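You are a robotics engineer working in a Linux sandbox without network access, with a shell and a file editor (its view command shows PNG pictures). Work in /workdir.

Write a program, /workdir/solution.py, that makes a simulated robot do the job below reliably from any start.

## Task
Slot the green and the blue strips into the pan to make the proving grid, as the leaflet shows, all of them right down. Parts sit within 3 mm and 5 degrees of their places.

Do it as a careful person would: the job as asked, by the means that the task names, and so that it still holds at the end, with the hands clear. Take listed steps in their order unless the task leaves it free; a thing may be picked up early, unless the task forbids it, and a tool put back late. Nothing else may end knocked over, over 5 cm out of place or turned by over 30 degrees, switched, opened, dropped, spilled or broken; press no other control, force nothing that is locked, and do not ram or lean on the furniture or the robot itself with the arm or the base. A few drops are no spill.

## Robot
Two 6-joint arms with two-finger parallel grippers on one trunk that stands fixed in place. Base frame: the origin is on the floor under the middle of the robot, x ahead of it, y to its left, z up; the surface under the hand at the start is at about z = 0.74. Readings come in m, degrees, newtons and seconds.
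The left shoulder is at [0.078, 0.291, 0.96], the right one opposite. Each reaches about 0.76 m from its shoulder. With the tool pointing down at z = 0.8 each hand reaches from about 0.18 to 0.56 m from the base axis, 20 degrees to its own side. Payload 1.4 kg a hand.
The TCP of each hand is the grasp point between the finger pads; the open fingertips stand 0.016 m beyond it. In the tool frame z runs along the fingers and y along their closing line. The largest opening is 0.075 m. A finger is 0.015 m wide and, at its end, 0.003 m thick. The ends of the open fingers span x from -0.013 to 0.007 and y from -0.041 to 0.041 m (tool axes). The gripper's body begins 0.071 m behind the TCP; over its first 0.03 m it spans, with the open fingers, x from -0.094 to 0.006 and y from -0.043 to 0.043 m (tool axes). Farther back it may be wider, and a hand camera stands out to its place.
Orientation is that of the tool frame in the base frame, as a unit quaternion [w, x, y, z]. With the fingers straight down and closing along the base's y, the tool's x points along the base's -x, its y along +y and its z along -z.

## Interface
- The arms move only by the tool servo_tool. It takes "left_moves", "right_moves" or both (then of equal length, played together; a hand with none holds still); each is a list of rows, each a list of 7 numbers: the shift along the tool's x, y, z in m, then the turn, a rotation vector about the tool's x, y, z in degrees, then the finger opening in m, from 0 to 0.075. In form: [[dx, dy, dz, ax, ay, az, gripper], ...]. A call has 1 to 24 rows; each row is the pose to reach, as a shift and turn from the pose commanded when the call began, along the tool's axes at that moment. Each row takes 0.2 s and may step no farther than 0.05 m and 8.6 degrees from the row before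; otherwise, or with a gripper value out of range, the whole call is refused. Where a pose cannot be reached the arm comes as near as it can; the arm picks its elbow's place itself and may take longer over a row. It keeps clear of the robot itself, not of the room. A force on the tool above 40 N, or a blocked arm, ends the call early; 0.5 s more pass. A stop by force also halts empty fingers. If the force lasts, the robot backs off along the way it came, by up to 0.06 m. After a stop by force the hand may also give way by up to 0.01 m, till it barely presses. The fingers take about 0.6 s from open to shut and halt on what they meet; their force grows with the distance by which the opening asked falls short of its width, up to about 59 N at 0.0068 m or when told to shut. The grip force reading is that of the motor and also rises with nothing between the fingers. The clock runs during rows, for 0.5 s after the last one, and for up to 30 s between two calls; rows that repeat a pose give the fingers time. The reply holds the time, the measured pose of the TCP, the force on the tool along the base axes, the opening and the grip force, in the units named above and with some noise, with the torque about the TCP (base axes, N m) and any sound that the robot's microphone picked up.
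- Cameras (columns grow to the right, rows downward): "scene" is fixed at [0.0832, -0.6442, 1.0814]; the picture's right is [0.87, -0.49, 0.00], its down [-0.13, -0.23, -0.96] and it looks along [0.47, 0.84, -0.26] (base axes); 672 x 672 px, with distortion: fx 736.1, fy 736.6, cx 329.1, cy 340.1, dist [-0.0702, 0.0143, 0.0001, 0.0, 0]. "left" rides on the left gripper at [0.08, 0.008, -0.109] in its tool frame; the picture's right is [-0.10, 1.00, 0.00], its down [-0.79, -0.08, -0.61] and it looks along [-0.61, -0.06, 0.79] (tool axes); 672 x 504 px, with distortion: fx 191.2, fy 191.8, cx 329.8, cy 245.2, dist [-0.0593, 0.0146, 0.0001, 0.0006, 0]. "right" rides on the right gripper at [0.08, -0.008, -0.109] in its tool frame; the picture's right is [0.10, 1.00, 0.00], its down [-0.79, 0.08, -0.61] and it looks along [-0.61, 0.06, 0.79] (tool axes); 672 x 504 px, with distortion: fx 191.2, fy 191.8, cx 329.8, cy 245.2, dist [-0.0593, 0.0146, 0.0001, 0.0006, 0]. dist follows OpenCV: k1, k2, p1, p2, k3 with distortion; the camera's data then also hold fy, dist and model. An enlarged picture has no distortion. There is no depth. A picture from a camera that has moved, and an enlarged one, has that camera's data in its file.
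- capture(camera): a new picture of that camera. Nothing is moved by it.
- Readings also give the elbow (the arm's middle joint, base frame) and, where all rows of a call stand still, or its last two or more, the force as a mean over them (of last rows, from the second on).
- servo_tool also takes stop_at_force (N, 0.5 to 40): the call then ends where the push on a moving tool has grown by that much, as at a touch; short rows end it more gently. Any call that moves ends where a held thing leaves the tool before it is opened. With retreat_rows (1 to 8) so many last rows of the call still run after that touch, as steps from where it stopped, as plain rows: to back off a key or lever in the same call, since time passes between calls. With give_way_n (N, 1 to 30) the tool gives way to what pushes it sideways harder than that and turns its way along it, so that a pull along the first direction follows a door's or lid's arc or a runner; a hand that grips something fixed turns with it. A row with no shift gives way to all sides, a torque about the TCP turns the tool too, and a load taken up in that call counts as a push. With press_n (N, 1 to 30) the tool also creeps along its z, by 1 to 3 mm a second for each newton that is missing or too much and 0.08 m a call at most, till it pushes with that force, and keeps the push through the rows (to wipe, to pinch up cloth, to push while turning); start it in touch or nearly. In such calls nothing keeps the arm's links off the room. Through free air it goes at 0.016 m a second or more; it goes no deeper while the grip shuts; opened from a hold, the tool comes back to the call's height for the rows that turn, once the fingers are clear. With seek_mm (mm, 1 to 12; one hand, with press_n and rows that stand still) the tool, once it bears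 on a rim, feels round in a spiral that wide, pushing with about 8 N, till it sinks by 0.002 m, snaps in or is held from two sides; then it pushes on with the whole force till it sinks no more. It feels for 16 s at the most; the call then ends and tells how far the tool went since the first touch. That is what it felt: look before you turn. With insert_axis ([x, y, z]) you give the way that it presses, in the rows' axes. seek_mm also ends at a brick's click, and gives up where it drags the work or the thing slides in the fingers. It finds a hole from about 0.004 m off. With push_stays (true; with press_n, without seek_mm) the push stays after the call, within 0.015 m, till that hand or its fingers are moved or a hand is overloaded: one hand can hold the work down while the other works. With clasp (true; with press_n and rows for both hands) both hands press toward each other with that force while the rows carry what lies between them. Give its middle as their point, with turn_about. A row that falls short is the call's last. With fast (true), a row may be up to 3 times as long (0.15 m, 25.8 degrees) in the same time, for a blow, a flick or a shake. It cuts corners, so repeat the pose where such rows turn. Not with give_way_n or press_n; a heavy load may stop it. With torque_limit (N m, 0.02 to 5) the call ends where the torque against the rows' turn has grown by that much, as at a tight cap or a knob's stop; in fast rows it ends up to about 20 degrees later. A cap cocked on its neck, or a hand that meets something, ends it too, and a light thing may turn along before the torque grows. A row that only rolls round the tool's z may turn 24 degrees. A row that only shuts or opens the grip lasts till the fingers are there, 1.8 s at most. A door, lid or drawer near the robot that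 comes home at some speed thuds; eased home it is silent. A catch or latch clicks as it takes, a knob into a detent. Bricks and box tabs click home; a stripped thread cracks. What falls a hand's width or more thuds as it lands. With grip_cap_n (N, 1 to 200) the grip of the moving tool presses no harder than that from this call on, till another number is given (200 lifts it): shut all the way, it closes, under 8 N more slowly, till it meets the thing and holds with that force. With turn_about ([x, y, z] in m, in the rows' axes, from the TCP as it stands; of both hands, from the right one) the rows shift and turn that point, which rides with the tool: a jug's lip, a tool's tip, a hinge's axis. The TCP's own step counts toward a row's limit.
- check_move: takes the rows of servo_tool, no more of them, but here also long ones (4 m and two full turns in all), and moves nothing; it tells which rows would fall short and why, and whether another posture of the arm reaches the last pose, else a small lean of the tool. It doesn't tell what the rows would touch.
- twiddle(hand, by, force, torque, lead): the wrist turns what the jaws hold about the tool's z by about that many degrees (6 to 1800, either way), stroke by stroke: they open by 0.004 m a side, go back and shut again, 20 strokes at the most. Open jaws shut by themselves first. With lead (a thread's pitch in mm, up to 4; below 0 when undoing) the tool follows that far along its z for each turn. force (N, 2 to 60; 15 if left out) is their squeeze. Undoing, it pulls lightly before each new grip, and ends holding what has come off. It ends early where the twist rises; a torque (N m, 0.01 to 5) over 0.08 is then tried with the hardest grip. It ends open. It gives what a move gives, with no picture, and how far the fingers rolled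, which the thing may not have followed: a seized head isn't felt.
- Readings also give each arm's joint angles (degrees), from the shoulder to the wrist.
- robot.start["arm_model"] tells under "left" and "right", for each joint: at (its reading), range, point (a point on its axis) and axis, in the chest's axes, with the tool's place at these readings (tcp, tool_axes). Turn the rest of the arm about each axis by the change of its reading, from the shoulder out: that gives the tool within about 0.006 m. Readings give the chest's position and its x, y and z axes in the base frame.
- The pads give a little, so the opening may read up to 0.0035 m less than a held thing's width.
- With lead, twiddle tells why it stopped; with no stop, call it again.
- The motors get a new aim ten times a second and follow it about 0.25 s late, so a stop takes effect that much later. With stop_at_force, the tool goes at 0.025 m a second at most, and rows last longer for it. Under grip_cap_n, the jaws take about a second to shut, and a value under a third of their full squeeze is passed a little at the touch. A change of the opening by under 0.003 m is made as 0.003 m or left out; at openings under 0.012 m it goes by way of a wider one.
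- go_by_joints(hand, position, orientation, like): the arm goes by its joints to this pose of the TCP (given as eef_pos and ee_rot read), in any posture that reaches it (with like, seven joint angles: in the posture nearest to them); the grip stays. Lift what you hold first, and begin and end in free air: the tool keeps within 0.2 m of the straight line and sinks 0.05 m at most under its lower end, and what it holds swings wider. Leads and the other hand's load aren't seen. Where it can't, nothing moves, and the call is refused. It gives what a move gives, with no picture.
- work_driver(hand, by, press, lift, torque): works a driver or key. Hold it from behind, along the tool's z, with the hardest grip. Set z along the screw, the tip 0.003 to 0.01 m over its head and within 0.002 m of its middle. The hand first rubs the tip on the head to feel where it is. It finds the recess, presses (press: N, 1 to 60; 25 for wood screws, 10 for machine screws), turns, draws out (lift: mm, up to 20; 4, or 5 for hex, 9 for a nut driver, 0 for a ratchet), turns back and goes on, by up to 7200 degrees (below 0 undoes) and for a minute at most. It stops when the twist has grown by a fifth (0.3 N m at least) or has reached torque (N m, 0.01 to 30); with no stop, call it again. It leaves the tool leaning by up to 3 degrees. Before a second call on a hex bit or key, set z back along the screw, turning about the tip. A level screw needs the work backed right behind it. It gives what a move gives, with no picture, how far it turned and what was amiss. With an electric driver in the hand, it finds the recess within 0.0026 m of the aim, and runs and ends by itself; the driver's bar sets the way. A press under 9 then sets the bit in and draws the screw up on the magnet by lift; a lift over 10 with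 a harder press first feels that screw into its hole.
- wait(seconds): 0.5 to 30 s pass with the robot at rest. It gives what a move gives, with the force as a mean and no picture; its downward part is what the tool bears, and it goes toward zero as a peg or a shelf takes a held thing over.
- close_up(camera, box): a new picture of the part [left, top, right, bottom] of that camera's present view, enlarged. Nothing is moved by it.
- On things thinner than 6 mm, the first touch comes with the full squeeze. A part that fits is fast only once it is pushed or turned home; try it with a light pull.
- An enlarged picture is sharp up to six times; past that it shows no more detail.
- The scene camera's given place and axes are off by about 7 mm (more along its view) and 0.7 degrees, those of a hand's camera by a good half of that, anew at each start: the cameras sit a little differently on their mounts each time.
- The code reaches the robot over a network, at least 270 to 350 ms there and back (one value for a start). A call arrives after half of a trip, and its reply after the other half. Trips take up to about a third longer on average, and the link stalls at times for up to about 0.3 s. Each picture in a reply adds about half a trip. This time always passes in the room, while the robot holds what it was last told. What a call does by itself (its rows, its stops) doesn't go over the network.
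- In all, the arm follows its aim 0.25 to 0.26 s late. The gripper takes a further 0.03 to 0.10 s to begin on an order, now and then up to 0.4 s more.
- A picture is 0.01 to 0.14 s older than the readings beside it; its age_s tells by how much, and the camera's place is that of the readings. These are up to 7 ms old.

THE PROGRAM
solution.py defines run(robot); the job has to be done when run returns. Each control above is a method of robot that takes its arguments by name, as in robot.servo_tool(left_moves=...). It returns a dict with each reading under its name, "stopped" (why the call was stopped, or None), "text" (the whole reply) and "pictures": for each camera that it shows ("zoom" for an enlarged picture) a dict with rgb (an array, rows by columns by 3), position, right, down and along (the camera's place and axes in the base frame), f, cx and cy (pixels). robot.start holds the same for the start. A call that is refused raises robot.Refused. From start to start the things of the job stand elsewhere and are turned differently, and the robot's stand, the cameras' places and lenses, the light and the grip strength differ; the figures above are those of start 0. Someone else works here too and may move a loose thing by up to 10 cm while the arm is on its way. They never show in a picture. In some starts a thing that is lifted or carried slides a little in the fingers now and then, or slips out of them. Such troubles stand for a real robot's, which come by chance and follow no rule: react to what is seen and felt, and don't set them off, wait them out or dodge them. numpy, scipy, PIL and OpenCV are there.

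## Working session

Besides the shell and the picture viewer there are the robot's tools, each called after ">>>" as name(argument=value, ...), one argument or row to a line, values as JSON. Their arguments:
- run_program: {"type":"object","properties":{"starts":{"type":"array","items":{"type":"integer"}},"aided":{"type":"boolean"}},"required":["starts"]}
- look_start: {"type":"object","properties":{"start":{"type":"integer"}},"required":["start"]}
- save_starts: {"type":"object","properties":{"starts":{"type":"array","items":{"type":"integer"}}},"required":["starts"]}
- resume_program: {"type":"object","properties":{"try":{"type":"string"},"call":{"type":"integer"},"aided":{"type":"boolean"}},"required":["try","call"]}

Start 0 reads:
time_s: 0.0
left_eef_pos: [0.2915, 0.1622, 1.023]
left_ee_rot: [-0.001, 0.001, 1.0, -0.002]
left_wrist_force: [0.8, -0.5, -0.4]
left_moment: [0.01, -0.02, 0.0]
left_opening: 0.0751
left_finger_force: 0.0
left_joint angles: [26.4, 8.5, 0.0, 85.6, 85.8, 89.7, 26.3]
left_elbow: [0.1132, 0.2741, 1.221]
right_eef_pos: [0.3549, -0.1721, 0.9607]
right_ee_rot: [0.002, 0.0, 1.0, 0.005]
right_wrist_force: [-0.4, -0.8, -0.4]
right_moment: [-0.02, 0.01, 0.01]
right_opening: 0.0751
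right_finger_force: 0.0
right_joint angles: [20.5, 19.6, 0.0, 85.9, 74.1, 89.5, 20.4]
right_elbow: [0.161, -0.2621, 1.209]
chest position: [0.0001, -0.0001, 0.96]
chest axes: [[1.0, -0.0004, 0.0], [0.0004, 1.0, 0.0], [0.0, 0.0, 1.0]]
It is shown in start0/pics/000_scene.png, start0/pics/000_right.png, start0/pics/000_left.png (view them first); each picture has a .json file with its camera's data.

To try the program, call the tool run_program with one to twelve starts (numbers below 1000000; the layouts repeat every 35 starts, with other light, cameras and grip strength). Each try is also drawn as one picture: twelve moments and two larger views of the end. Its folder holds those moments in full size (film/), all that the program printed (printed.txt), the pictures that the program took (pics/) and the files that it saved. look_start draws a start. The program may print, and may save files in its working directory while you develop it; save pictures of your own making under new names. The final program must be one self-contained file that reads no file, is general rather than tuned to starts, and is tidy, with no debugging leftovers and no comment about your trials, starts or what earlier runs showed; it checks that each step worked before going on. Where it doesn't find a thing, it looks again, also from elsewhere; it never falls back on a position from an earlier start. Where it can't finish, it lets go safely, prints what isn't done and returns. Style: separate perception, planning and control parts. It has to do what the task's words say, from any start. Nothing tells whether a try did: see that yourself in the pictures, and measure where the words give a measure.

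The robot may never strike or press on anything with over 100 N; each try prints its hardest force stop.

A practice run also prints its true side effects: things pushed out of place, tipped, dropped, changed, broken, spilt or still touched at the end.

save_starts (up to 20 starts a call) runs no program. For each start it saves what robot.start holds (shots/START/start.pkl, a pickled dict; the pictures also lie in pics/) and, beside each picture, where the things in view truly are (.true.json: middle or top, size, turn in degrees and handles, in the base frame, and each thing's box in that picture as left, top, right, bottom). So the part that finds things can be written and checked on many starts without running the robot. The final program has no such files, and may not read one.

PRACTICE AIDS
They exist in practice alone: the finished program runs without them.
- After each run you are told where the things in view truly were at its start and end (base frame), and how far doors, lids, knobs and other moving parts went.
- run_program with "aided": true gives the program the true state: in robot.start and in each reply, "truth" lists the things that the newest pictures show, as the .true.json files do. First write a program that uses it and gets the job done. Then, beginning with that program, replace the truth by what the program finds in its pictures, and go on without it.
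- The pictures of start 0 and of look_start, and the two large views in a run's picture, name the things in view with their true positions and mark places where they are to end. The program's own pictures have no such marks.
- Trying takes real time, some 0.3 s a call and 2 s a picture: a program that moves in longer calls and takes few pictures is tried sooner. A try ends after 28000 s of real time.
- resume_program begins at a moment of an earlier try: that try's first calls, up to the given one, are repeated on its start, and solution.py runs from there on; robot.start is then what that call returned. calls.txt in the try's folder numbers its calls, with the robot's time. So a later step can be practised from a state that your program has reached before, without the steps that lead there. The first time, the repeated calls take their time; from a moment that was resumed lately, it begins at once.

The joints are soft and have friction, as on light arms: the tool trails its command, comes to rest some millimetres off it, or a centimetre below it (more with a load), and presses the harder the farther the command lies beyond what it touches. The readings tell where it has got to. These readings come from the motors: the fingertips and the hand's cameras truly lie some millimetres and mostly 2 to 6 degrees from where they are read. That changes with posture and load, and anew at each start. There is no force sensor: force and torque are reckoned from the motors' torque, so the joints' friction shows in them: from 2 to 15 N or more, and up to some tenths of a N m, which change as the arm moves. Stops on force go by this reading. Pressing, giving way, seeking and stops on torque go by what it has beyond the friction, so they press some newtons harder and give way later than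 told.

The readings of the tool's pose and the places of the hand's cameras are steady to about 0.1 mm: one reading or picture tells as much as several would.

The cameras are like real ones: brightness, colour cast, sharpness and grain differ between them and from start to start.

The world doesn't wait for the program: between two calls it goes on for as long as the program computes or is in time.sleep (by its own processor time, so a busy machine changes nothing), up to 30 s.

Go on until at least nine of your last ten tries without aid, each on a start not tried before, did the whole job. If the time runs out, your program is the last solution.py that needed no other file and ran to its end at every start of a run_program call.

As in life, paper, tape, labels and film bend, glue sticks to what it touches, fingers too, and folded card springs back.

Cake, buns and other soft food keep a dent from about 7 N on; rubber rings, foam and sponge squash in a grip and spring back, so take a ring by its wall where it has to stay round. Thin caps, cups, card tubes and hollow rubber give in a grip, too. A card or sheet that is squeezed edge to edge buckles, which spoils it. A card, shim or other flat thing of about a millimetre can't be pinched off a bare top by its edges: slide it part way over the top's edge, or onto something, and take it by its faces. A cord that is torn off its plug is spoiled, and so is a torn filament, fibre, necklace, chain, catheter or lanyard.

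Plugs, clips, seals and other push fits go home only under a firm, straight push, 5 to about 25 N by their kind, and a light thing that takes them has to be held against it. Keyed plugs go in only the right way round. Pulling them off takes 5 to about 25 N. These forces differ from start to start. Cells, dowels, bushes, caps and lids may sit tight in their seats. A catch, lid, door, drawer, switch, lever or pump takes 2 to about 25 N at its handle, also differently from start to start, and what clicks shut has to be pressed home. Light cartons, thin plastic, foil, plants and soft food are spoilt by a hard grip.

```bash
cd /workdir; ls -laR . | head -50; cat start0/pics/*.json; nproc; free -g; python3 -c "import cv2, scipy, numpy; print(cv2.__version__, scipy.__version__, numpy.__version__)"
```

```text
.:
total 16
drwxr-xr-x  4 agent agent 4096 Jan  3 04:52 .
drwxr-xr-x 22 root  root  4096 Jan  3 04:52 ..
drwxr-xr-x  2 agent agent 4096 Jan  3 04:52 pics
drwxr-xr-x  3 agent agent 4096 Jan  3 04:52 start0

./pics:
total 8
drwxr-xr-x 2 agent agent 4096 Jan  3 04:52 .
drwxr-xr-x 4 agent agent 4096 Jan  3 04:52 ..

./start0:
total 12
drwxr-xr-x 3 agent agent 4096 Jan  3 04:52 .
drwxr-xr-x 4 agent agent 4096 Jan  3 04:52 ..
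drwxr-xr-x 2 agent agent 4096 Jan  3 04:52 pics

./start0/pics:
total 1468
drwxr-xr-x 2 agent agent   4096 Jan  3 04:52 .
drwxr-xr-x 3 agent agent   4096 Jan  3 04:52 ..
-rw-r--r-- 1 agent agent    277 Jan  1  1970 000_left.json
-rw-r--r-- 1 agent agent 508734 Jan  1  1970 000_left.png
-rw-r--r-- 1 agent agent    275 Jan  1  1970 000_right.json
-rw-r--r-- 1 agent agent 405598 Jan  1  1970 000_right.png
-rw-r--r-- 1 agent agent    272 Jan  1  1970 000_scene.json
-rw-r--r-- 1 agent agent 557407 Jan  1  1970 000_scene.png
{"position": [0.212, 0.1711, 1.1317], "right": [0.0983, 0.9951, -0.0055], "down": [0.7882, -0.0745, 0.6109], "along": [0.6076, -0.0644, -0.7917], "f": 191.2, "cx": 329.8, "cy": 245.2, "fy": 191.8, "dist": [-0.0593, 0.0146, 0.0001, 0.0006, 0], "model": "radial", "age_s": 0.036}{"position": [0.2736, -0.1809, 1.0695], "right": [-0.0988, 0.995, 0.0108], "down": [0.7849, 0.0713, 0.6155], "along": [0.6117, 0.0693, -0.788], "f": 191.2, "cx": 329.8, "cy": 245.2, "fy": 191.8, "dist": [-0.0593, 0.0146, 0.0001, 0.0006, 0], "model": "radial", "age_s": 0.042}{"position": [0.0832, -0.6442, 1.0814], "right": [0.8738, -0.4862, 0.0], "down": [-0.1274, -0.229, -0.965], "along": [0.4692, 0.8433, -0.2621], "f": 736.1, "cx": 329.1, "cy": 340.1, "fy": 736.6, "dist": [-0.0702, 0.0143, 0.0001, 0.0, 0], "model": "radial", "age_s": 0.032}2
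               total        used        free      shared  buff/cache   available
Mem:               3           0           3           0           0           3
Swap:              0           0           0
4.12.0 1.16.1 2.3.5
```

View /workdir/start0/pics/000_scene.png

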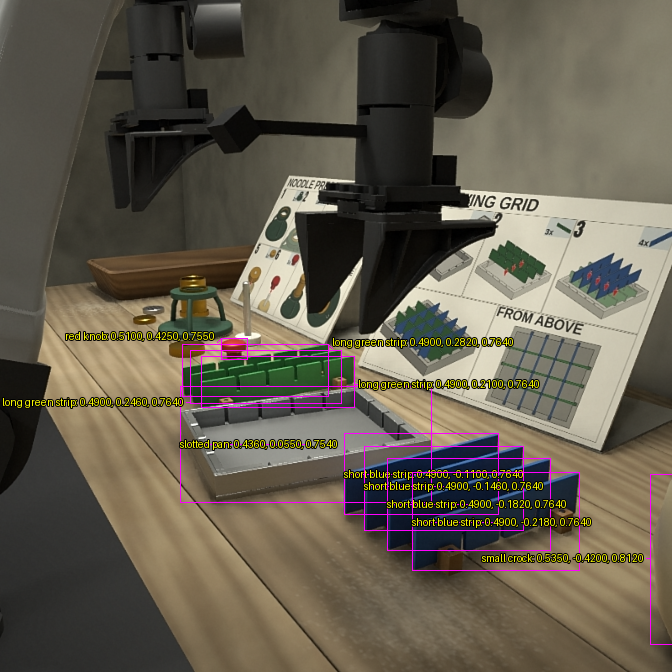

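View /workdir/start0/pics/000_right.png

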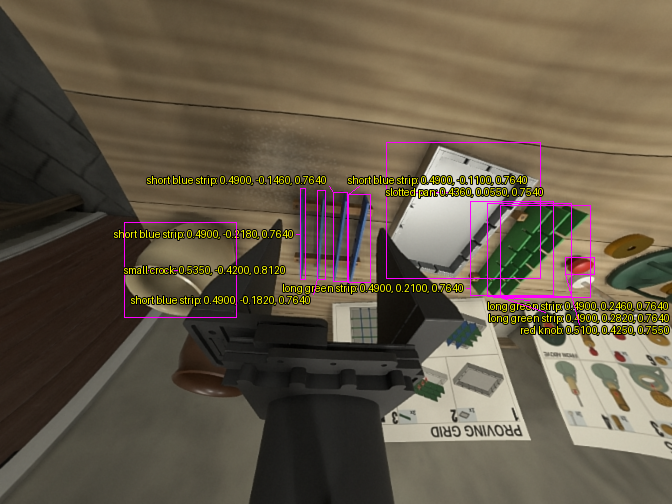

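View /workdir/start0/pics/000_left.png

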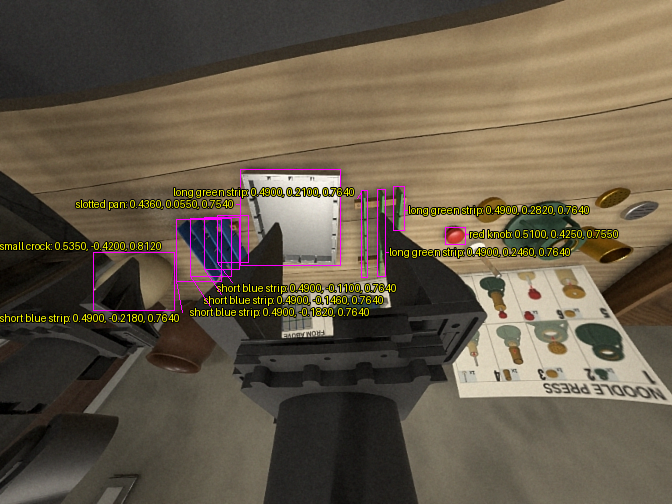

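>>> save_starts(
  starts=[0,1,2,3,4,5,6,7,8,9,10,11,12,13,14,15,16,17,18,19],
)

```text
shots/0: start.pkl, pics/000_scene.true.json, pics/000_right.true.json, pics/000_left.true.json
shots/1: start.pkl, pics/000_scene.true.json, pics/000_right.true.json, pics/000_left.true.json
shots/2: start.pkl, pics/000_scene.true.json, pics/000_right.true.json, pics/000_left.true.json
shots/3: start.pkl, pics/000_scene.true.json, pics/000_right.true.json, pics/000_left.true.json
shots/4: start.pkl, pics/000_scene.true.json, pics/000_right.true.json, pics/000_left.true.json
shots/5: start.pkl, pics/000_scene.true.json, pics/000_right.true.json, pics/000_left.true.json
shots/6: start.pkl, pics/000_scene.true.json, pics/000_right.true.json, pics/000_left.true.json
shots/7: start.pkl, pics/000_scene.true.json, pics/000_right.true.json, pics/000_left.true.json
shots/8: start.pkl, pics/000_scene.true.json, pics/000_right.true.json, pics/000_left.true.json
shots/9: start.pkl, pics/000_scene.true.json, pics/000_right.true.json, pics/000_left.true.json
shots/10: start.pkl, pics/000_scene.true.json, pics/000_right.true.json, pics/000_left.true.json
shots/11: start.pkl, pics/000_scene.true.json, pics/000_right.true.json, pics/000_left.true.json
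shots/12: start.pkl, pics/000_scene.true.json, pics/000_right.true.json, pics/000_left.true.json
shots/13: start.pkl, pics/000_scene.true.json, pics/000_right.true.json, pics/000_left.true.json
shots/14: start.pkl, pics/000_scene.true.json, pics/000_right.true.json, pics/000_left.true.json
shots/15: start.pkl, pics/000_scene.true.json, pics/000_right.true.json, pics/000_left.true.json
shots/16: start.pkl, pics/000_scene.true.json, pics/000_right.true.json, pics/000_left.true.json
shots/17: start.pkl, pics/000_scene.true.json, pics/000_right.true.json, pics/000_left.true.json
shots/18: start.pkl, pics/000_scene.true.json, pics/000_right.true.json, pics/000_left.true.json
shots/19: start.pkl, pics/000_scene.true.json, pics/000_right.true.json, pics/000_left.true.json
```

>>> look_start(
  start=1,
)

```text
time_s: 0.0
left_eef_pos: [0.2617, 0.4669, 0.9588]
left_ee_rot: [0.001, -0.002, 1.0, 0.006]
left_wrist_force: [0.3, -0.1, 0.7]
left_moment: [0.02, 0.03, -0.01]
left_opening: 0.075
left_finger_force: 0.0
left_joint angles: [-33.9, 5.2, 0.0, 103.9, 70.4, 90.5, -33.7]
left_elbow: [0.097, 0.3249, 1.2231]
right_eef_pos: [0.2644, -0.4592, 0.9588]
right_ee_rot: [-0.004, 0.001, 1.0, -0.003]
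right_wrist_force: [0.7, 0.3, 0.5]
right_moment: [0.02, 0.04, 0.0]
right_opening: 0.075
right_finger_force: 0.0
right_joint angles: [-32.3, 5.4, 0.0, 103.8, 71.0, 90.6, -32.2]
right_elbow: [0.098, -0.324, 1.2231]
chest position: [-0.0002, -0.0002, 0.96]
chest axes: [[1.0, -0.0004, 0.0], [0.0004, 1.0, 0.0], [0.0, 0.0, 1.0]]
pictures: runs/002_start1/pics/000_scene.png, runs/002_start1/pics/000_right.png, runs/002_start1/pics/000_left.png
```

```bash
cd /workdir; ls -la shots/0 shots/0/pics; cat shots/0/pics/000_scene.true.json; echo; python3 -c "
import pickle
d=pickle.load(open('shots/0/start.pkl','rb'))
for k,v in d.items():
    if k=='pictures':
        for c,p in v.items(): print(c,{a:(b if a!='rgb' else b.shape) for a,b in p.items()})
    else: print(k,repr(v))
"
```

```text
shots/0:
total 3328
drwxr-xr-x  3 agent agent    4096 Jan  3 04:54 .
drwxr-xr-x 22 agent agent    4096 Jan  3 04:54 ..
drwxr-xr-x  2 agent agent    4096 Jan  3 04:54 pics
-rw-r--r--  1 agent agent 3391868 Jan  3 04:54 start.pkl

shots/0/pics:
total 1496
drwxr-xr-x 2 agent agent   4096 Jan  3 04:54 .
drwxr-xr-x 3 agent agent   4096 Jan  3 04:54 ..
-rw-r--r-- 1 agent agent    277 Jan  1  1970 000_left.json
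-rw-r--r-- 1 agent agent 523627 Jan  1  1970 000_left.png
-rw-r--r-- 1 agent agent   1753 Jan  1  1970 000_left.true.json
-rw-r--r-- 1 agent agent    275 Jan  1  1970 000_right.json
-rw-r--r-- 1 agent agent 408457 Jan  1  1970 000_right.png
-rw-r--r-- 1 agent agent   1754 Jan  1  1970 000_right.true.json
-rw-r--r-- 1 agent agent    272 Jan  1  1970 000_scene.json
-rw-r--r-- 1 agent agent 565083 Jan  1  1970 000_scene.png
-rw-r--r-- 1 agent agent   1754 Jan  1  1970 000_scene.true.json
{"time_s": 0.0, "things": [{"name": "slotted pan", "centre": [0.436, 0.055, 0.754], "size": [0.234, 0.192, 0.028], "yaw": -9.0, "tilt": 0, "foot_top_z": [0.74, 0.768], "box": [180, 386, 431, 502]}, {"name": "long green strip", "centre": [0.49, 0.21, 0.764], "size": [0.225, 0.004, 0.04], "yaw": 0.0, "tilt": 0, "foot_top_z": [0.744, 0.784], "box": [201, 356, 354, 407]}, {"name": "long green strip", "centre": [0.49, 0.246, 0.764], "size": [0.225, 0.004, 0.04], "yaw": 0.0, "tilt": 0, "foot_top_z": [0.744, 0.784], "box": [190, 350, 341, 403]}, {"name": "long green strip", "centre": [0.49, 0.282, 0.764], "size": [0.225, 0.004, 0.04], "yaw": 0.0, "tilt": 0, "foot_top_z": [0.744, 0.784], "box": [182, 344, 328, 396]}, {"name": "short blue strip", "centre": [0.49, -0.11, 0.764], "size": [0.183, 0.004, 0.04], "yaw": 0.0, "tilt": 0, "foot_top_z": [0.744, 0.784], "box": [344, 433, 498, 514]}, {"name": "short blue strip", "centre": [0.49, -0.146, 0.764], "size": [0.183, 0.004, 0.04], "yaw": 0.0, "tilt": 0, "foot_top_z": [0.744, 0.784], "box": [364, 446, 523, 530]}, {"name": "short blue strip", "centre": [0.49, -0.182, 0.764], "size": [0.183, 0.004, 0.04], "yaw": 0.0, "tilt": 0, "foot_top_z": [0.744, 0.784], "box": [387, 458, 550, 550]}, {"name": "short blue strip", "centre": [0.49, -0.218, 0.764], "size":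 [0.183, 0.004, 0.04], "yaw": 0.0, "tilt": 0, "foot_top_z": [0.744, 0.784], "box": [412, 472, 579, 570]}, {"name": "small crock", "centre": [0.535, -0.42, 0.812], "size": [0.142, 0.139, 0.144], "yaw": 180.0, "tilt": 0, "foot_top_z": [0.74, 0.884], "box": [650, 474, 677, 644]}, {"name": "red knob", "centre": [0.51, 0.425, 0.755], "size": [0.04, 0.04, 0.03], "yaw": -90.0, "tilt": 0, "foot_top_z": [0.74, 0.77], "box": [221, 338, 247, 359]}]}
stopped None
text 'time_s: 0.0\nleft_eef_pos: [0.2915, 0.1622, 1.023]\nleft_ee_rot: [-0.001, 0.001, 1.0, -0.002]\nleft_wrist_force: [0.8, -0.5, -0.4]\nleft_moment: [0.01, -0.02, 0.0]\nleft_opening: 0.0751\nleft_finger_force: 0.0\nleft_joint angles: [26.4, 8.5, 0.0, 85.6, 85.8, 89.7, 26.3]\nleft_elbow: [0.1132, 0.2741, 1.221]\nright_eef_pos: [0.3549, -0.1721, 0.9607]\nright_ee_rot: [0.002, 0.0, 1.0, 0.005]\nright_wrist_force: [-0.4, -0.8, -0.4]\nright_moment: [-0.02, 0.01, 0.01]\nright_opening: 0.0751\nright_finger_force: 0.0\nright_joint angles: [20.5, 19.6, 0.0, 85.9, 74.1, 89.5, 20.4]\nright_elbow: [0.161, -0.2621, 1.209]\nchest position: [0.0001, -0.0001, 0.96]\nchest axes: [[1.0, -0.0004, 0.0], [0.0004, 1.0, 0.0], [0.0, 0.0, 1.0]]'
time_s 0.0
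left_eef_pos [0.2915, 0.1622, 1.023]
left_ee_rot [-0.001, 0.001, 1.0, -0.002]
left_wrist_force [0.8, -0.5, -0.4]
left_moment [0.01, -0.02, 0.0]
left_opening 0.0751
left_finger_force 0.0
left_joint angles [26.4, 8.5, 0.0, 85.6, 85.8, 89.7, 26.3]
left_elbow [0.1132, 0.2741, 1.221]
right_eef_pos [0.3549, -0.1721, 0.9607]
right_ee_rot [0.002, 0.0, 1.0, 0.005]
right_wrist_force [-0.4, -0.8, -0.4]
right_moment [-0.02, 0.01, 0.01]
right_opening 0.0751
right_finger_force 0.0
right_joint angles [20.5, 19.6, 0.0, 85.9, 74.1, 89.5, 20.4]
right_elbow [0.161, -0.2621, 1.209]
chest position [0.0001, -0.0001, 0.96]
chest axes [[1.0, -0.0004, 0.0], [0.0004, 1.0, 0.0], [0.0, 0.0, 1.0]]
scene {'position': array([ 0.0832, -0.6442,  1.0814]), 'right': array([ 0.8738, -0.4862,  0.    ]), 'down': array([-0.1274, -0.229 , -0.965 ]), 'along': array([ 0.4692,  0.8433, -0.2621]), 'f': 736.1, 'cx': 329.1, 'cy': 340.1, 'fy': 736.6, 'dist': array([-0.0702,  0.0143,  0.0001,  0.    ,  0.    ]), 'model': 'radial', 'age_s': 0.032, 'rgb': (672, 672, 3)}
right {'position': array([ 0.2736, -0.1809,  1.0695]), 'right': array([-0.0988,  0.995 ,  0.0108]), 'down': array([0.7849, 0.0713, 0.6155]), 'along': array([ 0.6117,  0.0693, -0.788 ]), 'f': 191.2, 'cx': 329.8, 'cy': 245.2, 'fy': 191.8, 'dist': array([-0.0593,  0.0146,  0.0001,  0.0006,  0.    ]), 'model': 'radial', 'age_s': 0.042, 'rgb': (504, 672, 3)}
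left {'position': array([0.212 , 0.1711, 1.1317]), 'right': array([ 0.0983,  0.9951, -0.0055]), 'down': array([ 0.7882, -0.0745,  0.6109]), 'along': array([ 0.6076, -0.0644, -0.7917]), 'f': 191.2, 'cx': 329.8, 'cy': 245.2, 'fy': 191.8, 'dist': array([-0.0593,  0.0146,  0.0001,  0.0006,  0.    ]), 'model': 'radial', 'age_s': 0.036, 'rgb': (504, 672, 3)}
arm_model {'left': {'at': [26.38, 8.52, 0.0, 85.64, 85.78, 89.67, 26.33], 'range': [[-148.0, 173.0], [-88.0, 118.0], [0.0, 0.0], [2.0, 175.0], [-88.0, 88.0], [2.0, 178.0], [-118.0, 118.0]], 'point': [[0.06, 0.3, -0.0409], [0.0779, 0.2911, 0.0], [0.0779, 0.2911, 0.0], [0.1129, 0.2737, 0.2611], [0.3357, 0.1632, 0.3032], [0.3712, 0.1456, 0.2292], [0.3358, 0.163, 0.1939]], 'axis': [[0.0, 0.0, -1.0], [0.4444, 0.8958, 0.0], [0.0, 0.0, 0.0], [0.4444, 0.8958, 0.0], [0.4444, 0.8958, 0.0], [0.8958, -0.4444, 0.0011], [0.0016, 0.0057, 1.0]], 'slides': [False, False, False, False, False, False, False], 'tcp': [0.2915, 0.1623, 0.063], 'tool_axes': [[-1.0, 0.0009, 0.0016], [0.0009, 1.0, -0.0057], [-0.0016, -0.0057, -1.0]]}, 'right': {'at': [20.5, 19.57, 0.0, 85.94, 74.08, 89.5, 20.44], 'range': [[-148.0, 173.0], [-88.0, 118.0], [0.0, 0.0], [2.0, 175.0], [-88.0, 88.0], [2.0, 178.0], [-118.0, 118.0]], 'point': [[0.06, -0.3, -0.0409], [0.0787, -0.293, 0.0], [0.0787, -0.293, 0.0], [0.1615, -0.262, 0.2488], [0.3977, -0.1737, 0.2411], [0.4352, -0.1597, 0.1674], [0.3983, -0.1732, 0.1318]], 'axis': [[0.0, 0.0, 1.0], [-0.3502, 0.9367, 0.0], [0.0, 0.0, 0.0], [-0.3502, 0.9367, 0.0], [-0.3502, 0.9367, 0.0], [-0.9367, -0.3502, -0.0073], [0.0037, 0.0108, -0.9999]], 'slides': [False, False, False, False, False, False, False], 'tcp': [0.3548, -0.1718, 0.0006], 'tool_axes': [[-1.0, -0.001, -0.0037], [-0.0011, 0.9999, 0.0108], [0.0037, 0.0108, -0.9999]]}}
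```

View /workdir/runs/002_start1/pics/000_scene.png

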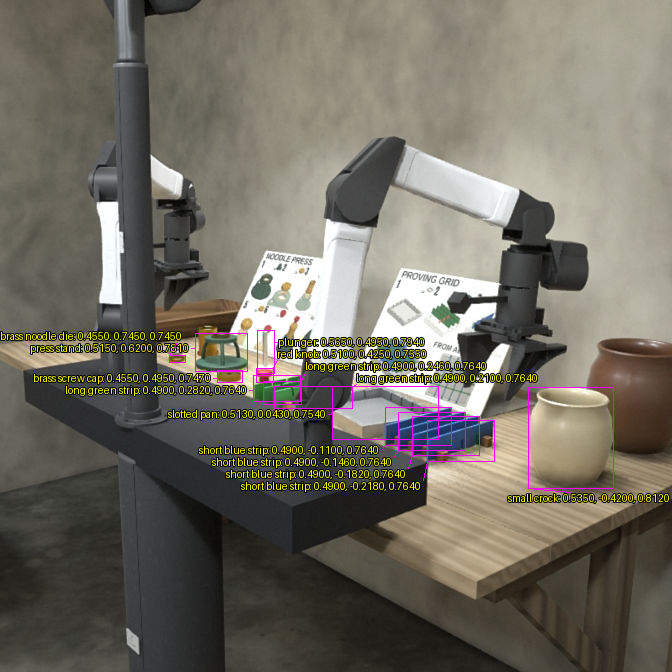

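>>> save_starts(
  starts=[20,21,22,23,24,25,26,27,28,29,30,31,32,33,34],
)

```text
shots/20: start.pkl, pics/000_scene.true.json, pics/000_right.true.json, pics/000_left.true.json
shots/21: start.pkl, pics/000_scene.true.json, pics/000_right.true.json, pics/000_left.true.json
shots/22: start.pkl, pics/000_scene.true.json, pics/000_right.true.json, pics/000_left.true.json
shots/23: start.pkl, pics/000_scene.true.json, pics/000_right.true.json, pics/000_left.true.json
shots/24: start.pkl, pics/000_scene.true.json, pics/000_right.true.json, pics/000_left.true.json
shots/25: start.pkl, pics/000_scene.true.json, pics/000_right.true.json, pics/000_left.true.json
shots/26: start.pkl, pics/000_scene.true.json, pics/000_right.true.json, pics/000_left.true.json
shots/27: start.pkl, pics/000_scene.true.json, pics/000_right.true.json, pics/000_left.true.json
shots/28: start.pkl, pics/000_scene.true.json, pics/000_right.true.json, pics/000_left.true.json
shots/29: start.pkl, pics/000_scene.true.json, pics/000_right.true.json, pics/000_left.true.json
shots/30: start.pkl, pics/000_scene.true.json, pics/000_right.true.json, pics/000_left.true.json
shots/31: start.pkl, pics/000_scene.true.json, pics/000_right.true.json, pics/000_left.true.json
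shots/32: start.pkl, pics/000_scene.true.json, pics/000_right.true.json, pics/000_left.true.json
shots/33: start.pkl, pics/000_scene.true.json, pics/000_right.true.json, pics/000_left.true.json
shots/34: start.pkl, pics/000_scene.true.json, pics/000_right.true.json, pics/000_left.true.json
```

```bash
cd /workdir; cat > tab.py <<'E'
import json,pickle,glob
for s in range(35):
    th={}
    for c in ['scene','left','right']:
        for t in json.load(open(f'shots/{s}/pics/000_{c}.true.json'))['things']:
            th[(t['name'],tuple(t['centre']))]=t
    d=pickle.load(open(f'shots/{s}/start.pkl','rb'))
    print(s,'L',d['left_eef_pos'],'R',d['right_eef_pos'],'chest',d['chest position'],'cam',d['pictures']['scene']['position'],d['pictures']['scene']['f'],d['pictures']['left']['f'],d['pictures']['left']['rgb'].shape,d['pictures']['scene']['rgb'].shape)
    for nm in ['pan','green','blue']:
        print('    ',nm,[(t['centre'],t['yaw']) for k,t in th.items() if nm in k[0]], set(tuple(t['size']) for k,t in th.items() if nm in k[0]))
E
python3 tab.py
```

```text
0 L [0.2915, 0.1622, 1.023] R [0.3549, -0.1721, 0.9607] chest [0.0001, -0.0001, 0.96] cam [ 0.0832 -0.6442  1.0814] 736.1 191.2 (504, 672, 3) (672, 672, 3)
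     pan [([0.436, 0.055, 0.754], -9.0)] {(0.234, 0.192, 0.028)}
     green [([0.49, 0.21, 0.764], 0.0), ([0.49, 0.246, 0.764], 0.0), ([0.49, 0.282, 0.764], 0.0)] {(0.225, 0.004, 0.04)}
     blue [([0.49, -0.11, 0.764], 0.0), ([0.49, -0.146, 0.764], 0.0), ([0.49, -0.182, 0.764], 0.0), ([0.49, -0.218, 0.764], 0.0)] {(0.183, 0.004, 0.04)}
1 L [0.2617, 0.4669, 0.9588] R [0.2644, -0.4592, 0.9588] chest [-0.0002, -0.0002, 0.96] cam [-0.6798 -1.1973  1.2655] 845.0 191.2 (504, 672, 3) (672, 672, 3)
     pan [([0.513, 0.043, 0.754], 78.0)] {(0.234, 0.192, 0.028)}
     green [([0.49, 0.21, 0.764], 0.0), ([0.49, 0.246, 0.764], 0.0), ([0.49, 0.282, 0.764], 0.0)] {(0.225, 0.004, 0.04)}
     blue [([0.49, -0.11, 0.764], 0.0), ([0.49, -0.146, 0.764], 0.0), ([0.49, -0.182, 0.764], 0.0), ([0.49, -0.218, 0.764], 0.0)] {(0.183, 0.004, 0.04)}
2 L [0.2601, 0.4687, 0.996] R [0.2684, -0.4595, 1.0046] chest [0.0001, -0.0001, 0.9601] cam [-0.1744 -2.0173  1.514 ] 845.0 191.2 (504, 672, 3) (672, 672, 3)
     pan [([0.374, 0.05, 0.754], 167.0)] {(0.234, 0.192, 0.028)}
     green [([0.49, 0.21, 0.764], 0.0), ([0.49, 0.246, 0.764], 0.0), ([0.49, 0.282, 0.764], 0.0)] {(0.225, 0.004, 0.04)}
     blue [([0.49, -0.11, 0.764], 0.0), ([0.49, -0.146, 0.764], 0.0), ([0.49, -0.182, 0.764], 0.0), ([0.49, -0.218, 0.764], 0.0)] {(0.183, 0.004, 0.04)}
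3 L [0.2611, 0.4698, 0.9873] R [0.2687, -0.4595, 0.9598] chest [0.0, -0.0001, 0.96] cam [-0.0463  1.1724  1.1405] 845.0 191.2 (504, 672, 3) (672, 672, 3)
     pan [([0.577, 0.057, 0.754], -100.0)] {(0.234, 0.192, 0.028)}
     green [([0.54, 0.21, 0.764], 0.0), ([0.54, 0.246, 0.764], 0.0), ([0.54, 0.282, 0.764], 0.0)] {(0.225, 0.004, 0.04)}
     blue [([0.54, -0.11, 0.764], 0.0), ([0.54, -0.146, 0.764], 0.0), ([0.54, -0.182, 0.764], 0.0), ([0.54, -0.218, 0.764], 0.0)] {(0.183, 0.004, 0.04)}
4 L [0.2585, 0.4703, 0.9952] R [0.2673, -0.4554, 0.9586] chest [0.0003, 0.0001, 0.9601] cam [-0.8355 -1.0745  2.3391] 845.0 191.2 (504, 672, 3) (672, 672, 3)
     pan [([0.495, 0.065, 0.754], -179.0)] {(0.234, 0.192, 0.028)}
     green [([0.49, 0.21, 0.764], 0.0), ([0.49, 0.246, 0.764], 0.0), ([0.49, 0.282, 0.764], 0.0)] {(0.225, 0.004, 0.04)}
     blue [([0.49, -0.11, 0.764], 0.0), ([0.49, -0.146, 0.764], 0.0), ([0.49, -0.182, 0.764], 0.0), ([0.49, -0.218, 0.764], 0.0)] {(0.183, 0.004, 0.04)}
5 L [0.2581, 0.4701, 1.0009] R [0.2692, -0.4563, 0.9587] chest [-0.0001, 0.0001, 0.9599] cam [-0.1148  0.6768  1.3024] 718.9 191.2 (504, 672, 3) (672, 672, 3)
     pan [([0.437, 0.065, 0.754], 169.0)] {(0.234, 0.192, 0.028)}
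     green [([0.49, 0.21, 0.764], 0.0), ([0.49, 0.246, 0.764], 0.0), ([0.49, 0.282, 0.764], 0.0)] {(0.225, 0.004, 0.04)}
     blue [([0.49, -0.11, 0.764], 0.0), ([0.49, -0.146, 0.764], 0.0), ([0.49, -0.182, 0.764], 0.0), ([0.49, -0.218, 0.764], 0.0)] {(0.183, 0.004, 0.04)}
6 L [0.3519, 0.1811, 0.9593] R [0.2685, -0.4581, 0.9581] chest [-0.0, -0.0001, 0.96] cam [ 0.4124 -0.8861  1.2301] 845.0 191.2 (504, 672, 3) (672, 672, 3)
     pan [([0.496, 0.051, 0.754], -81.0)] {(0.234, 0.192, 0.028)}
     green [([0.49, 0.21, 0.764], 0.0), ([0.49, 0.246, 0.764], 0.0), ([0.49, 0.282, 0.764], 0.0)] {(0.225, 0.004, 0.04)}
     blue [([0.49, -0.11, 0.764], 0.0), ([0.49, -0.146, 0.764], 0.0), ([0.49, -0.182, 0.764], 0.0), ([0.49, -0.218, 0.764], 0.0)] {(0.183, 0.004, 0.04)}
7 L [0.2595, 0.4716, 0.9808] R [0.2684, -0.4562, 0.9586] chest [0.0001, 0.0002, 0.9598] cam [0.0372 1.6006 1.3261] 845.0 191.2 (504, 672, 3) (672, 672, 3)
     pan [([0.489, 0.066, 0.754], -15.0)] {(0.234, 0.192, 0.028)}
     green [([0.49, 0.21, 0.764], 0.0), ([0.49, 0.246, 0.764], 0.0), ([0.49, 0.282, 0.764], 0.0)] {(0.225, 0.004, 0.04)}
     blue [([0.49, -0.11, 0.764], 0.0), ([0.49, -0.146, 0.764], 0.0), ([0.49, -0.182, 0.764], 0.0), ([0.49, -0.218, 0.764], 0.0)] {(0.183, 0.004, 0.04)}
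8 L [0.2577, 0.4713, 1.0095] R [0.2695, -0.4556, 0.9583] chest [0.0001, 0.0, 0.9599] cam [0.0772 1.2377 1.1609] 845.0 191.2 (504, 672, 3) (672, 672, 3)
     pan [([0.458, 0.071, 0.754], -89.0)] {(0.234, 0.192, 0.028)}
     green [([0.49, 0.21, 0.764], 0.0), ([0.49, 0.246, 0.764], 0.0), ([0.49, 0.282, 0.764], 0.0)] {(0.225, 0.004, 0.04)}
     blue [([0.49, -0.11, 0.764], 0.0), ([0.49, -0.146, 0.764], 0.0), ([0.49, -0.182, 0.764], 0.0), ([0.49, -0.218, 0.764], 0.0)] {(0.183, 0.004, 0.04)}
9 L [0.2616, 0.4672, 0.9572] R [0.2659, -0.4604, 0.9571] chest [-0.0001, 0.0001, 0.96] cam [ 0.2264 -1.57    1.5351] 845.0 191.2 (504, 672, 3) (672, 672, 3)
     pan [([0.451, 0.041, 0.754], -99.0)] {(0.234, 0.192, 0.028)}
     green [([0.49, 0.21, 0.764], 0.0), ([0.49, 0.246, 0.764], 0.0), ([0.49, 0.282, 0.764], 0.0)] {(0.225, 0.004, 0.04)}
     blue [([0.49, -0.11, 0.764], 0.0), ([0.49, -0.146, 0.764], 0.0), ([0.49, -0.182, 0.764], 0.0), ([0.49, -0.218, 0.764], 0.0)] {(0.183, 0.004, 0.04)}
10 L [0.3536, 0.1788, 0.9595] R [0.2691, -0.4594, 1.0184] chest [-0.0001, -0.0, 0.9599] cam [0.0079 0.6555 1.081 ] 695.9 191.2 (504, 672, 3) (672, 672, 3)
     pan [([0.468, 0.055, 0.754], -95.0)] {(0.234, 0.192, 0.028)}
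     green [([0.49, 0.21, 0.764], 0.0), ([0.49, 0.246, 0.764], 0.0), ([0.49, 0.282, 0.764], 0.0)] {(0.225, 0.004, 0.04)}
     blue [([0.49, -0.11, 0.764], 0.0), ([0.49, -0.146, 0.764], 0.0), ([0.49, -0.182, 0.764], 0.0), ([0.49, -0.218, 0.764], 0.0)] {(0.183, 0.004, 0.04)}
11 L [0.3038, 0.1305, 0.9588] R [0.2708, -0.4575, 0.9926] chest [0.0002, -0.0, 0.9599] cam [0.0902 0.6879 1.0976] 697.3 191.2 (504, 672, 3) (672, 672, 3)
     pan [([0.48, 0.064, 0.754], -88.0)] {(0.234, 0.192, 0.028)}
     green [([0.49, 0.21, 0.764], 0.0), ([0.49, 0.246, 0.764], 0.0), ([0.49, 0.282, 0.764], 0.0)] {(0.225, 0.004, 0.04)}
     blue [([0.49, -0.11, 0.764], 0.0), ([0.49, -0.146, 0.764], 0.0), ([0.49, -0.182, 0.764], 0.0), ([0.49, -0.218, 0.764], 0.0)] {(0.183, 0.004, 0.04)}
12 L [0.2391, 0.4882, 0.96] R [0.2556, -0.0983, 1.004] chest [0.0001, 0.0, 0.9599] cam [0.2276 1.2908 1.2066] 845.0 191.2 (504, 672, 3) (672, 672, 3)
     pan [([0.431, 0.116, 0.754], 15.0)] {(0.234, 0.192, 0.028)}
     green [([0.54, 0.26, 0.764], 0.0), ([0.54, 0.296, 0.764], 0.0), ([0.54, 0.332, 0.764], 0.0)] {(0.225, 0.004, 0.04)}
     blue [([0.54, -0.06, 0.764], 0.0), ([0.54, -0.096, 0.764], 0.0), ([0.54, -0.132, 0.764], 0.0), ([0.54, -0.168, 0.764], 0.0)] {(0.183, 0.004, 0.04)}
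13 L [0.2616, 0.4683, 1.0187] R [0.2665, -0.4596, 0.9793] chest [-0.0003, -0.0002, 0.9601] cam [-0.1704  1.5296  1.3291] 845.0 191.2 (504, 672, 3) (672, 672, 3)
     pan [([0.463, 0.046, 0.754], -75.0)] {(0.234, 0.192, 0.028)}
     green [([0.49, 0.21, 0.764], 0.0), ([0.49, 0.246, 0.764], 0.0), ([0.49, 0.282, 0.764], 0.0)] {(0.225, 0.004, 0.04)}
     blue [([0.49, -0.11, 0.764], 0.0), ([0.49, -0.146, 0.764], 0.0), ([0.49, -0.182, 0.764], 0.0), ([0.49, -0.218, 0.764], 0.0)] {(0.183, 0.004, 0.04)}
14 L [0.2617, 0.4673, 0.9575] R [0.2659, -0.46, 0.9864] chest [-0.0001, -0.0001, 0.9602] cam [0.1101 1.2358 1.1466] 845.0 191.2 (504, 672, 3) (672, 672, 3)
     pan [([0.475, 0.043, 0.754], -85.0)] {(0.234, 0.192, 0.028)}
     green [([0.49, 0.21, 0.764], 0.0), ([0.49, 0.246, 0.764], 0.0), ([0.49, 0.282, 0.764], 0.0)] {(0.225, 0.004, 0.04)}
     blue [([0.49, -0.11, 0.764], 0.0), ([0.49, -0.146, 0.764], 0.0), ([0.49, -0.182, 0.764], 0.0), ([0.49, -0.218, 0.764], 0.0)] {(0.183, 0.004, 0.04)}
15 L [0.3135, 0.1092, 0.9592] R [0.2651, -0.4575, 1.0208] chest [0.0, 0.0, 0.9599] cam [0.1223 0.7088 1.1206] 727.5 191.2 (504, 672, 3) (672, 672, 3)
     pan [([0.543, 0.048, 0.754], -95.0)] {(0.234, 0.192, 0.028)}
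     green [([0.54, 0.21, 0.764], 0.0), ([0.54, 0.246, 0.764], 0.0), ([0.54, 0.282, 0.764], 0.0)] {(0.225, 0.004, 0.04)}
     blue [([0.54, -0.11, 0.764], 0.0), ([0.54, -0.146, 0.764], 0.0), ([0.54, -0.182, 0.764], 0.0), ([0.54, -0.218, 0.764], 0.0)] {(0.183, 0.004, 0.04)}
16 L [0.2399, 0.4878, 1.0169] R [0.2824, -0.4332, 0.9803] chest [0.0, -0.0001, 0.96] cam [0.0708 1.6645 1.2599] 845.0 191.2 (504, 672, 3) (672, 672, 3)
     pan [([0.47, 0.123, 0.754], 172.0)] {(0.234, 0.192, 0.028)}
     green [([0.54, 0.26, 0.764], 0.0), ([0.54, 0.296, 0.764], 0.0), ([0.54, 0.332, 0.764], 0.0)] {(0.225, 0.004, 0.04)}
     blue [([0.54, -0.06, 0.764], 0.0), ([0.54, -0.096, 0.764], 0.0), ([0.54, -0.132, 0.764], 0.0), ([0.54, -0.168, 0.764], 0.0)] {(0.183, 0.004, 0.04)}
17 L [0.2603, 0.4713, 0.9595] R [0.268, -0.4584, 0.9578] chest [0.0001, -0.0001, 0.96] cam [-0.     -1.1596  1.2853] 845.0 191.2 (504, 672, 3) (672, 672, 3)
     pan [([0.394, 0.052, 0.754], 178.0)] {(0.234, 0.192, 0.028)}
     green [([0.49, 0.21, 0.764], 0.0), ([0.49, 0.246, 0.764], 0.0), ([0.49, 0.282, 0.764], 0.0)] {(0.225, 0.004, 0.04)}
     blue [([0.49, -0.11, 0.764], 0.0), ([0.49, -0.146, 0.764], 0.0), ([0.49, -0.182, 0.764], 0.0), ([0.49, -0.218, 0.764], 0.0)] {(0.183, 0.004, 0.04)}
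18 L [0.2459, 0.4851, 0.9594] R [0.2796, -0.4418, 0.9811] chest [0.0, 0.0002, 0.96] cam [0.3912 0.9654 1.0713] 845.0 191.2 (504, 672, 3) (672, 672, 3)
     pan [([0.553, 0.092, 0.754], -178.0)] {(0.234, 0.192, 0.028)}
     green [([0.54, 0.26, 0.764], 0.0), ([0.54, 0.296, 0.764], 0.0), ([0.54, 0.332, 0.764], 0.0)] {(0.225, 0.004, 0.04)}
     blue [([0.54, -0.06, 0.764], 0.0), ([0.54, -0.096, 0.764], 0.0), ([0.54, -0.132, 0.764], 0.0), ([0.54, -0.168, 0.764], 0.0)] {(0.183, 0.004, 0.04)}
19 L [0.2614, 0.467, 0.9576] R [0.2645, -0.4592, 0.9576] chest [-0.0001, 0.0001, 0.9601] cam [-0.025   0.7827  1.1737] 845.0 191.2 (504, 672, 3) (672, 672, 3)
     pan [([0.512, 0.042, 0.754], -93.0)] {(0.234, 0.192, 0.028)}
     green [([0.49, 0.21, 0.764], 0.0), ([0.49, 0.246, 0.764], 0.0), ([0.49, 0.282, 0.764], 0.0)] {(0.225, 0.004, 0.04)}
     blue [([0.49, -0.11, 0.764], 0.0), ([0.49, -0.146, 0.764], 0.0), ([0.49, -0.182, 0.764], 0.0), ([0.49, -0.218, 0.764], 0.0)] {(0.183, 0.004, 0.04)}
20 L [0.2617, 0.4664, 0.9595] R [0.2651, -0.4576, 0.9592] chest [0.0001, -0.0002, 0.96] cam [-0.4791  1.3232  1.4329] 845.0 191.2 (504, 672, 3) (672, 672, 3)
     pan [([0.466, 0.047, 0.754], -105.0)] {(0.234, 0.192, 0.028)}
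     green [([0.49, 0.21, 0.764], 0.0), ([0.49, 0.246, 0.764], 0.0), ([0.49, 0.282, 0.764], 0.0)] {(0.225, 0.004, 0.04)}
     blue [([0.49, -0.11, 0.764], 0.0), ([0.49, -0.146, 0.764], 0.0), ([0.49, -0.182, 0.764], 0.0), ([0.49, -0.218, 0.764], 0.0)] {(0.183, 0.004, 0.04)}
21 L [0.2581, 0.4707, 0.9964] R [0.2682, -0.4542, 0.9586] chest [0.0, -0.0001, 0.9599] cam [0.1063 0.8743 1.0793] 806.1 191.2 (504, 672, 3) (672, 672, 3)
     pan [([0.534, 0.069, 0.754], -90.0)] {(0.234, 0.192, 0.028)}
     green [([0.49, 0.21, 0.764], 0.0), ([0.49, 0.246, 0.764], 0.0), ([0.49, 0.282, 0.764], 0.0)] {(0.225, 0.004, 0.04)}
     blue [([0.49, -0.11, 0.764], 0.0), ([0.49, -0.146, 0.764], 0.0), ([0.49, -0.182, 0.764], 0.0), ([0.49, -0.218, 0.764], 0.0)] {(0.183, 0.004, 0.04)}
22 L [0.2664, 0.4625, 0.9601] R [0.3511, -0.1765, 0.9601] chest [0.0001, 0.0001, 0.96] cam [0.2524 1.2825 1.2327] 845.0 191.2 (504, 672, 3) (672, 672, 3)
     pan [([0.55, 0.012, 0.754], -174.0)] {(0.234, 0.192, 0.028)}
     green [([0.54, 0.21, 0.764], 0.0), ([0.54, 0.246, 0.764], 0.0), ([0.54, 0.282, 0.764], 0.0)] {(0.225, 0.004, 0.04)}
     blue [([0.54, -0.11, 0.764], 0.0), ([0.54, -0.146, 0.764], 0.0), ([0.54, -0.182, 0.764], 0.0), ([0.54, -0.218, 0.764], 0.0)] {(0.183, 0.004, 0.04)}
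23 L [0.2549, 0.1006, 1.0067] R [0.268, -0.4598, 1.0186] chest [0.0, -0.0, 0.9601] cam [0.1568 0.6769 1.2651] 680.3 191.2 (504, 672, 3) (672, 672, 3)
     pan [([0.439, 0.051, 0.754], 175.0)] {(0.234, 0.192, 0.028)}
     green [([0.49, 0.21, 0.764], 0.0), ([0.49, 0.246, 0.764], 0.0), ([0.49, 0.282, 0.764], 0.0)] {(0.225, 0.004, 0.04)}
     blue [([0.49, -0.11, 0.764], 0.0), ([0.49, -0.146, 0.764], 0.0), ([0.49, -0.182, 0.764], 0.0), ([0.49, -0.218, 0.764], 0.0)] {(0.183, 0.004, 0.04)}
24 L [0.3145, 0.1083, 0.9606] R [0.3507, -0.1785, 0.9603] chest [-0.0002, -0.0, 0.96] cam [0.2038 0.7151 1.2113] 755.9 191.2 (504, 672, 3) (672, 672, 3)
     pan [([0.503, 0.035, 0.754], 93.0)] {(0.234, 0.192, 0.028)}
     green [([0.49, 0.21, 0.764], 0.0), ([0.49, 0.246, 0.764], 0.0), ([0.49, 0.282, 0.764], 0.0)] {(0.225, 0.004, 0.04)}
     blue [([0.49, -0.11, 0.764], 0.0), ([0.49, -0.146, 0.764], 0.0), ([0.49, -0.182, 0.764], 0.0), ([0.49, -0.218, 0.764], 0.0)] {(0.183, 0.004, 0.04)}
25 L [0.2634, 0.4656, 0.9786] R [0.3489, -0.182, 0.9593] chest [0.0002, -0.0001, 0.96] cam [0.3719 0.938  1.0828] 845.0 191.2 (504, 672, 3) (672, 672, 3)
     pan [([0.519, 0.033, 0.754], -88.0)] {(0.234, 0.192, 0.028)}
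     green [([0.49, 0.21, 0.764], 0.0), ([0.49, 0.246, 0.764], 0.0), ([0.49, 0.282, 0.764], 0.0)] {(0.225, 0.004, 0.04)}
     blue [([0.49, -0.11, 0.764], 0.0), ([0.49, -0.146, 0.764], 0.0), ([0.49, -0.182, 0.764], 0.0), ([0.49, -0.218, 0.764], 0.0)] {(0.183, 0.004, 0.04)}
26 L [0.3102, 0.121, 0.9598] R [0.2699, -0.4561, 0.958] chest [0.0, 0.0, 0.9599] cam [-0.0827 -0.7328  1.2308] 845.0 191.2 (504, 672, 3) (672, 672, 3)
     pan [([0.45, 0.068, 0.754], -86.0)] {(0.234, 0.192, 0.028)}
     green [([0.49, 0.21, 0.764], 0.0), ([0.49, 0.246, 0.764], 0.0), ([0.49, 0.282, 0.764], 0.0)] {(0.225, 0.004, 0.04)}
     blue [([0.49, -0.11, 0.764], 0.0), ([0.49, -0.146, 0.764], 0.0), ([0.49, -0.182, 0.764], 0.0), ([0.49, -0.218, 0.764], 0.0)] {(0.183, 0.004, 0.04)}
27 L [0.31, 0.1212, 0.9594] R [0.2679, -0.4604, 0.9584] chest [0.0, 0.0, 0.9601] cam [0.2334 1.1271 1.1876] 845.0 191.2 (504, 672, 3) (672, 672, 3)
     pan [([0.472, 0.05, 0.754], -101.0)] {(0.234, 0.192, 0.028)}
     green [([0.49, 0.21, 0.764], 0.0), ([0.49, 0.246, 0.764], 0.0), ([0.49, 0.282, 0.764], 0.0)] {(0.225, 0.004, 0.04)}
     blue [([0.49, -0.11, 0.764], 0.0), ([0.49, -0.146, 0.764], 0.0), ([0.49, -0.182, 0.764], 0.0), ([0.49, -0.218, 0.764], 0.0)] {(0.183, 0.004, 0.04)}
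28 L [0.3131, 0.111, 0.9606] R [0.2682, -0.4578, 1.014] chest [-0.0002, 0.0001, 0.9599] cam [0.2362 0.7777 1.1433] 560.7 191.2 (504, 672, 3) (672, 672, 3)
     pan [([0.415, 0.055, 0.754], 173.0)] {(0.234, 0.192, 0.028)}
     green [([0.49, 0.21, 0.764], 0.0), ([0.49, 0.246, 0.764], 0.0), ([0.49, 0.282, 0.764], 0.0)] {(0.225, 0.004, 0.04)}
     blue [([0.49, -0.11, 0.764], 0.0), ([0.49, -0.146, 0.764], 0.0), ([0.49, -0.182, 0.764], 0.0), ([0.49, -0.218, 0.764], 0.0)] {(0.183, 0.004, 0.04)}
29 L [0.2595, 0.47, 0.9952] R [0.2667, -0.4561, 0.958] chest [-0.0, -0.0001, 0.9598] cam [-0.116   0.7592  1.1139] 734.9 191.2 (504, 672, 3) (672, 672, 3)
     pan [([0.394, 0.058, 0.754], 105.0)] {(0.234, 0.192, 0.028)}
     green [([0.49, 0.21, 0.764], 0.0), ([0.49, 0.246, 0.764], 0.0), ([0.49, 0.282, 0.764], 0.0)] {(0.225, 0.004, 0.04)}
     blue [([0.49, -0.11, 0.764], 0.0), ([0.49, -0.146, 0.764], 0.0), ([0.49, -0.182, 0.764], 0.0), ([0.49, -0.218, 0.764], 0.0)] {(0.183, 0.004, 0.04)}
30 L [0.3107, 0.1188, 0.9917] R [0.2665, -0.4552, 0.9972] chest [-0.0001, 0.0001, 0.9601] cam [-0.045   0.5886  1.2203] 617.2 191.2 (504, 672, 3) (672, 672, 3)
     pan [([0.408, 0.055, 0.754], 173.0)] {(0.234, 0.192, 0.028)}
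     green [([0.49, 0.21, 0.764], 0.0), ([0.49, 0.246, 0.764], 0.0), ([0.49, 0.282, 0.764], 0.0)] {(0.225, 0.004, 0.04)}
     blue [([0.49, -0.11, 0.764], 0.0), ([0.49, -0.146, 0.764], 0.0), ([0.49, -0.182, 0.764], 0.0), ([0.49, -0.218, 0.764], 0.0)] {(0.183, 0.004, 0.04)}
31 L [0.3134, 0.1188, 0.9601] R [0.2707, -0.4538, 0.9587] chest [-0.0, -0.0001, 0.9601] cam [-0.0526  0.9894  1.2911] 845.0 191.2 (504, 672, 3) (672, 672, 3)
     pan [([0.384, 0.076, 0.754], -178.0)] {(0.234, 0.192, 0.028)}
     green [([0.49, 0.21, 0.764], 0.0), ([0.49, 0.246, 0.764], 0.0), ([0.49, 0.282, 0.764], 0.0)] {(0.225, 0.004, 0.04)}
     blue [([0.49, -0.11, 0.764], 0.0), ([0.49, -0.146, 0.764], 0.0), ([0.49, -0.182, 0.764], 0.0), ([0.49, -0.218, 0.764], 0.0)] {(0.183, 0.004, 0.04)}
32 L [0.2607, 0.4678, 0.9579] R [0.2651, -0.4574, 0.9579] chest [0.0001, -0.0, 0.9598] cam [-0.331   0.9705  1.2797] 845.0 191.2 (504, 672, 3) (672, 672, 3)
     pan [([0.511, 0.05, 0.754], -99.0)] {(0.234, 0.192, 0.028)}
     green [([0.49, 0.21, 0.764], 0.0), ([0.49, 0.246, 0.764], 0.0), ([0.49, 0.282, 0.764], 0.0)] {(0.225, 0.004, 0.04)}
     blue [([0.49, -0.11, 0.764], 0.0), ([0.49, -0.146, 0.764], 0.0), ([0.49, -0.182, 0.764], 0.0), ([0.49, -0.218, 0.764], 0.0)] {(0.183, 0.004, 0.04)}
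33 L [0.3556, 0.1743, 0.9608] R [0.2671, -0.4615, 0.9851] chest [-0.0001, -0.0001, 0.96] cam [-0.1734  0.8912  1.2635] 845.0 191.2 (504, 672, 3) (672, 672, 3)
     pan [([0.479, 0.044, 0.754], 176.0)] {(0.234, 0.192, 0.028)}
     green [([0.49, 0.21, 0.764], 0.0), ([0.49, 0.246, 0.764], 0.0), ([0.49, 0.282, 0.764], 0.0)] {(0.225, 0.004, 0.04)}
     blue [([0.49, -0.11, 0.764], 0.0), ([0.49, -0.146, 0.764], 0.0), ([0.49, -0.182, 0.764], 0.0), ([0.49, -0.218, 0.764], 0.0)] {(0.183, 0.004, 0.04)}
34 L [0.2415, 0.4869, 1.0176] R [0.2595, -0.0812, 0.9874] chest [0.0001, -0.0, 0.9602] cam [ 0.1197 -0.5617  1.2189] 654.8 191.2 (504, 672, 3) (672, 672, 3)
     pan [([0.454, 0.111, 0.754], -1.0)] {(0.234, 0.192, 0.028)}
     green [([0.54, 0.26, 0.764], 0.0), ([0.54, 0.296, 0.764], 0.0), ([0.54, 0.332, 0.764], 0.0)] {(0.225, 0.004, 0.04)}
     blue [([0.54, -0.06, 0.764], 0.0), ([0.54, -0.096, 0.764], 0.0), ([0.54, -0.132, 0.764], 0.0), ([0.54, -0.168, 0.764], 0.0)] {(0.183, 0.004, 0.04)}
```

```bash
cd /workdir; mkdir -p view; python3 -c "
import cv2,numpy as np
for k in range(3):
    ims=[cv2.resize(cv2.imread(f'shots/{s}/pics/000_scene.png'),(480,480),interpolation=cv2.INTER_AREA) if s<35 else np.zeros((480,480,3),np.uint8) for s in range(k*12,k*12+12)]
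    cv2.imwrite(f'view/scene{k}.png',np.vstack([np.hstack(ims[i*4:i*4+4]) for i in range(3)]))
"
```

```text
(no output)
```

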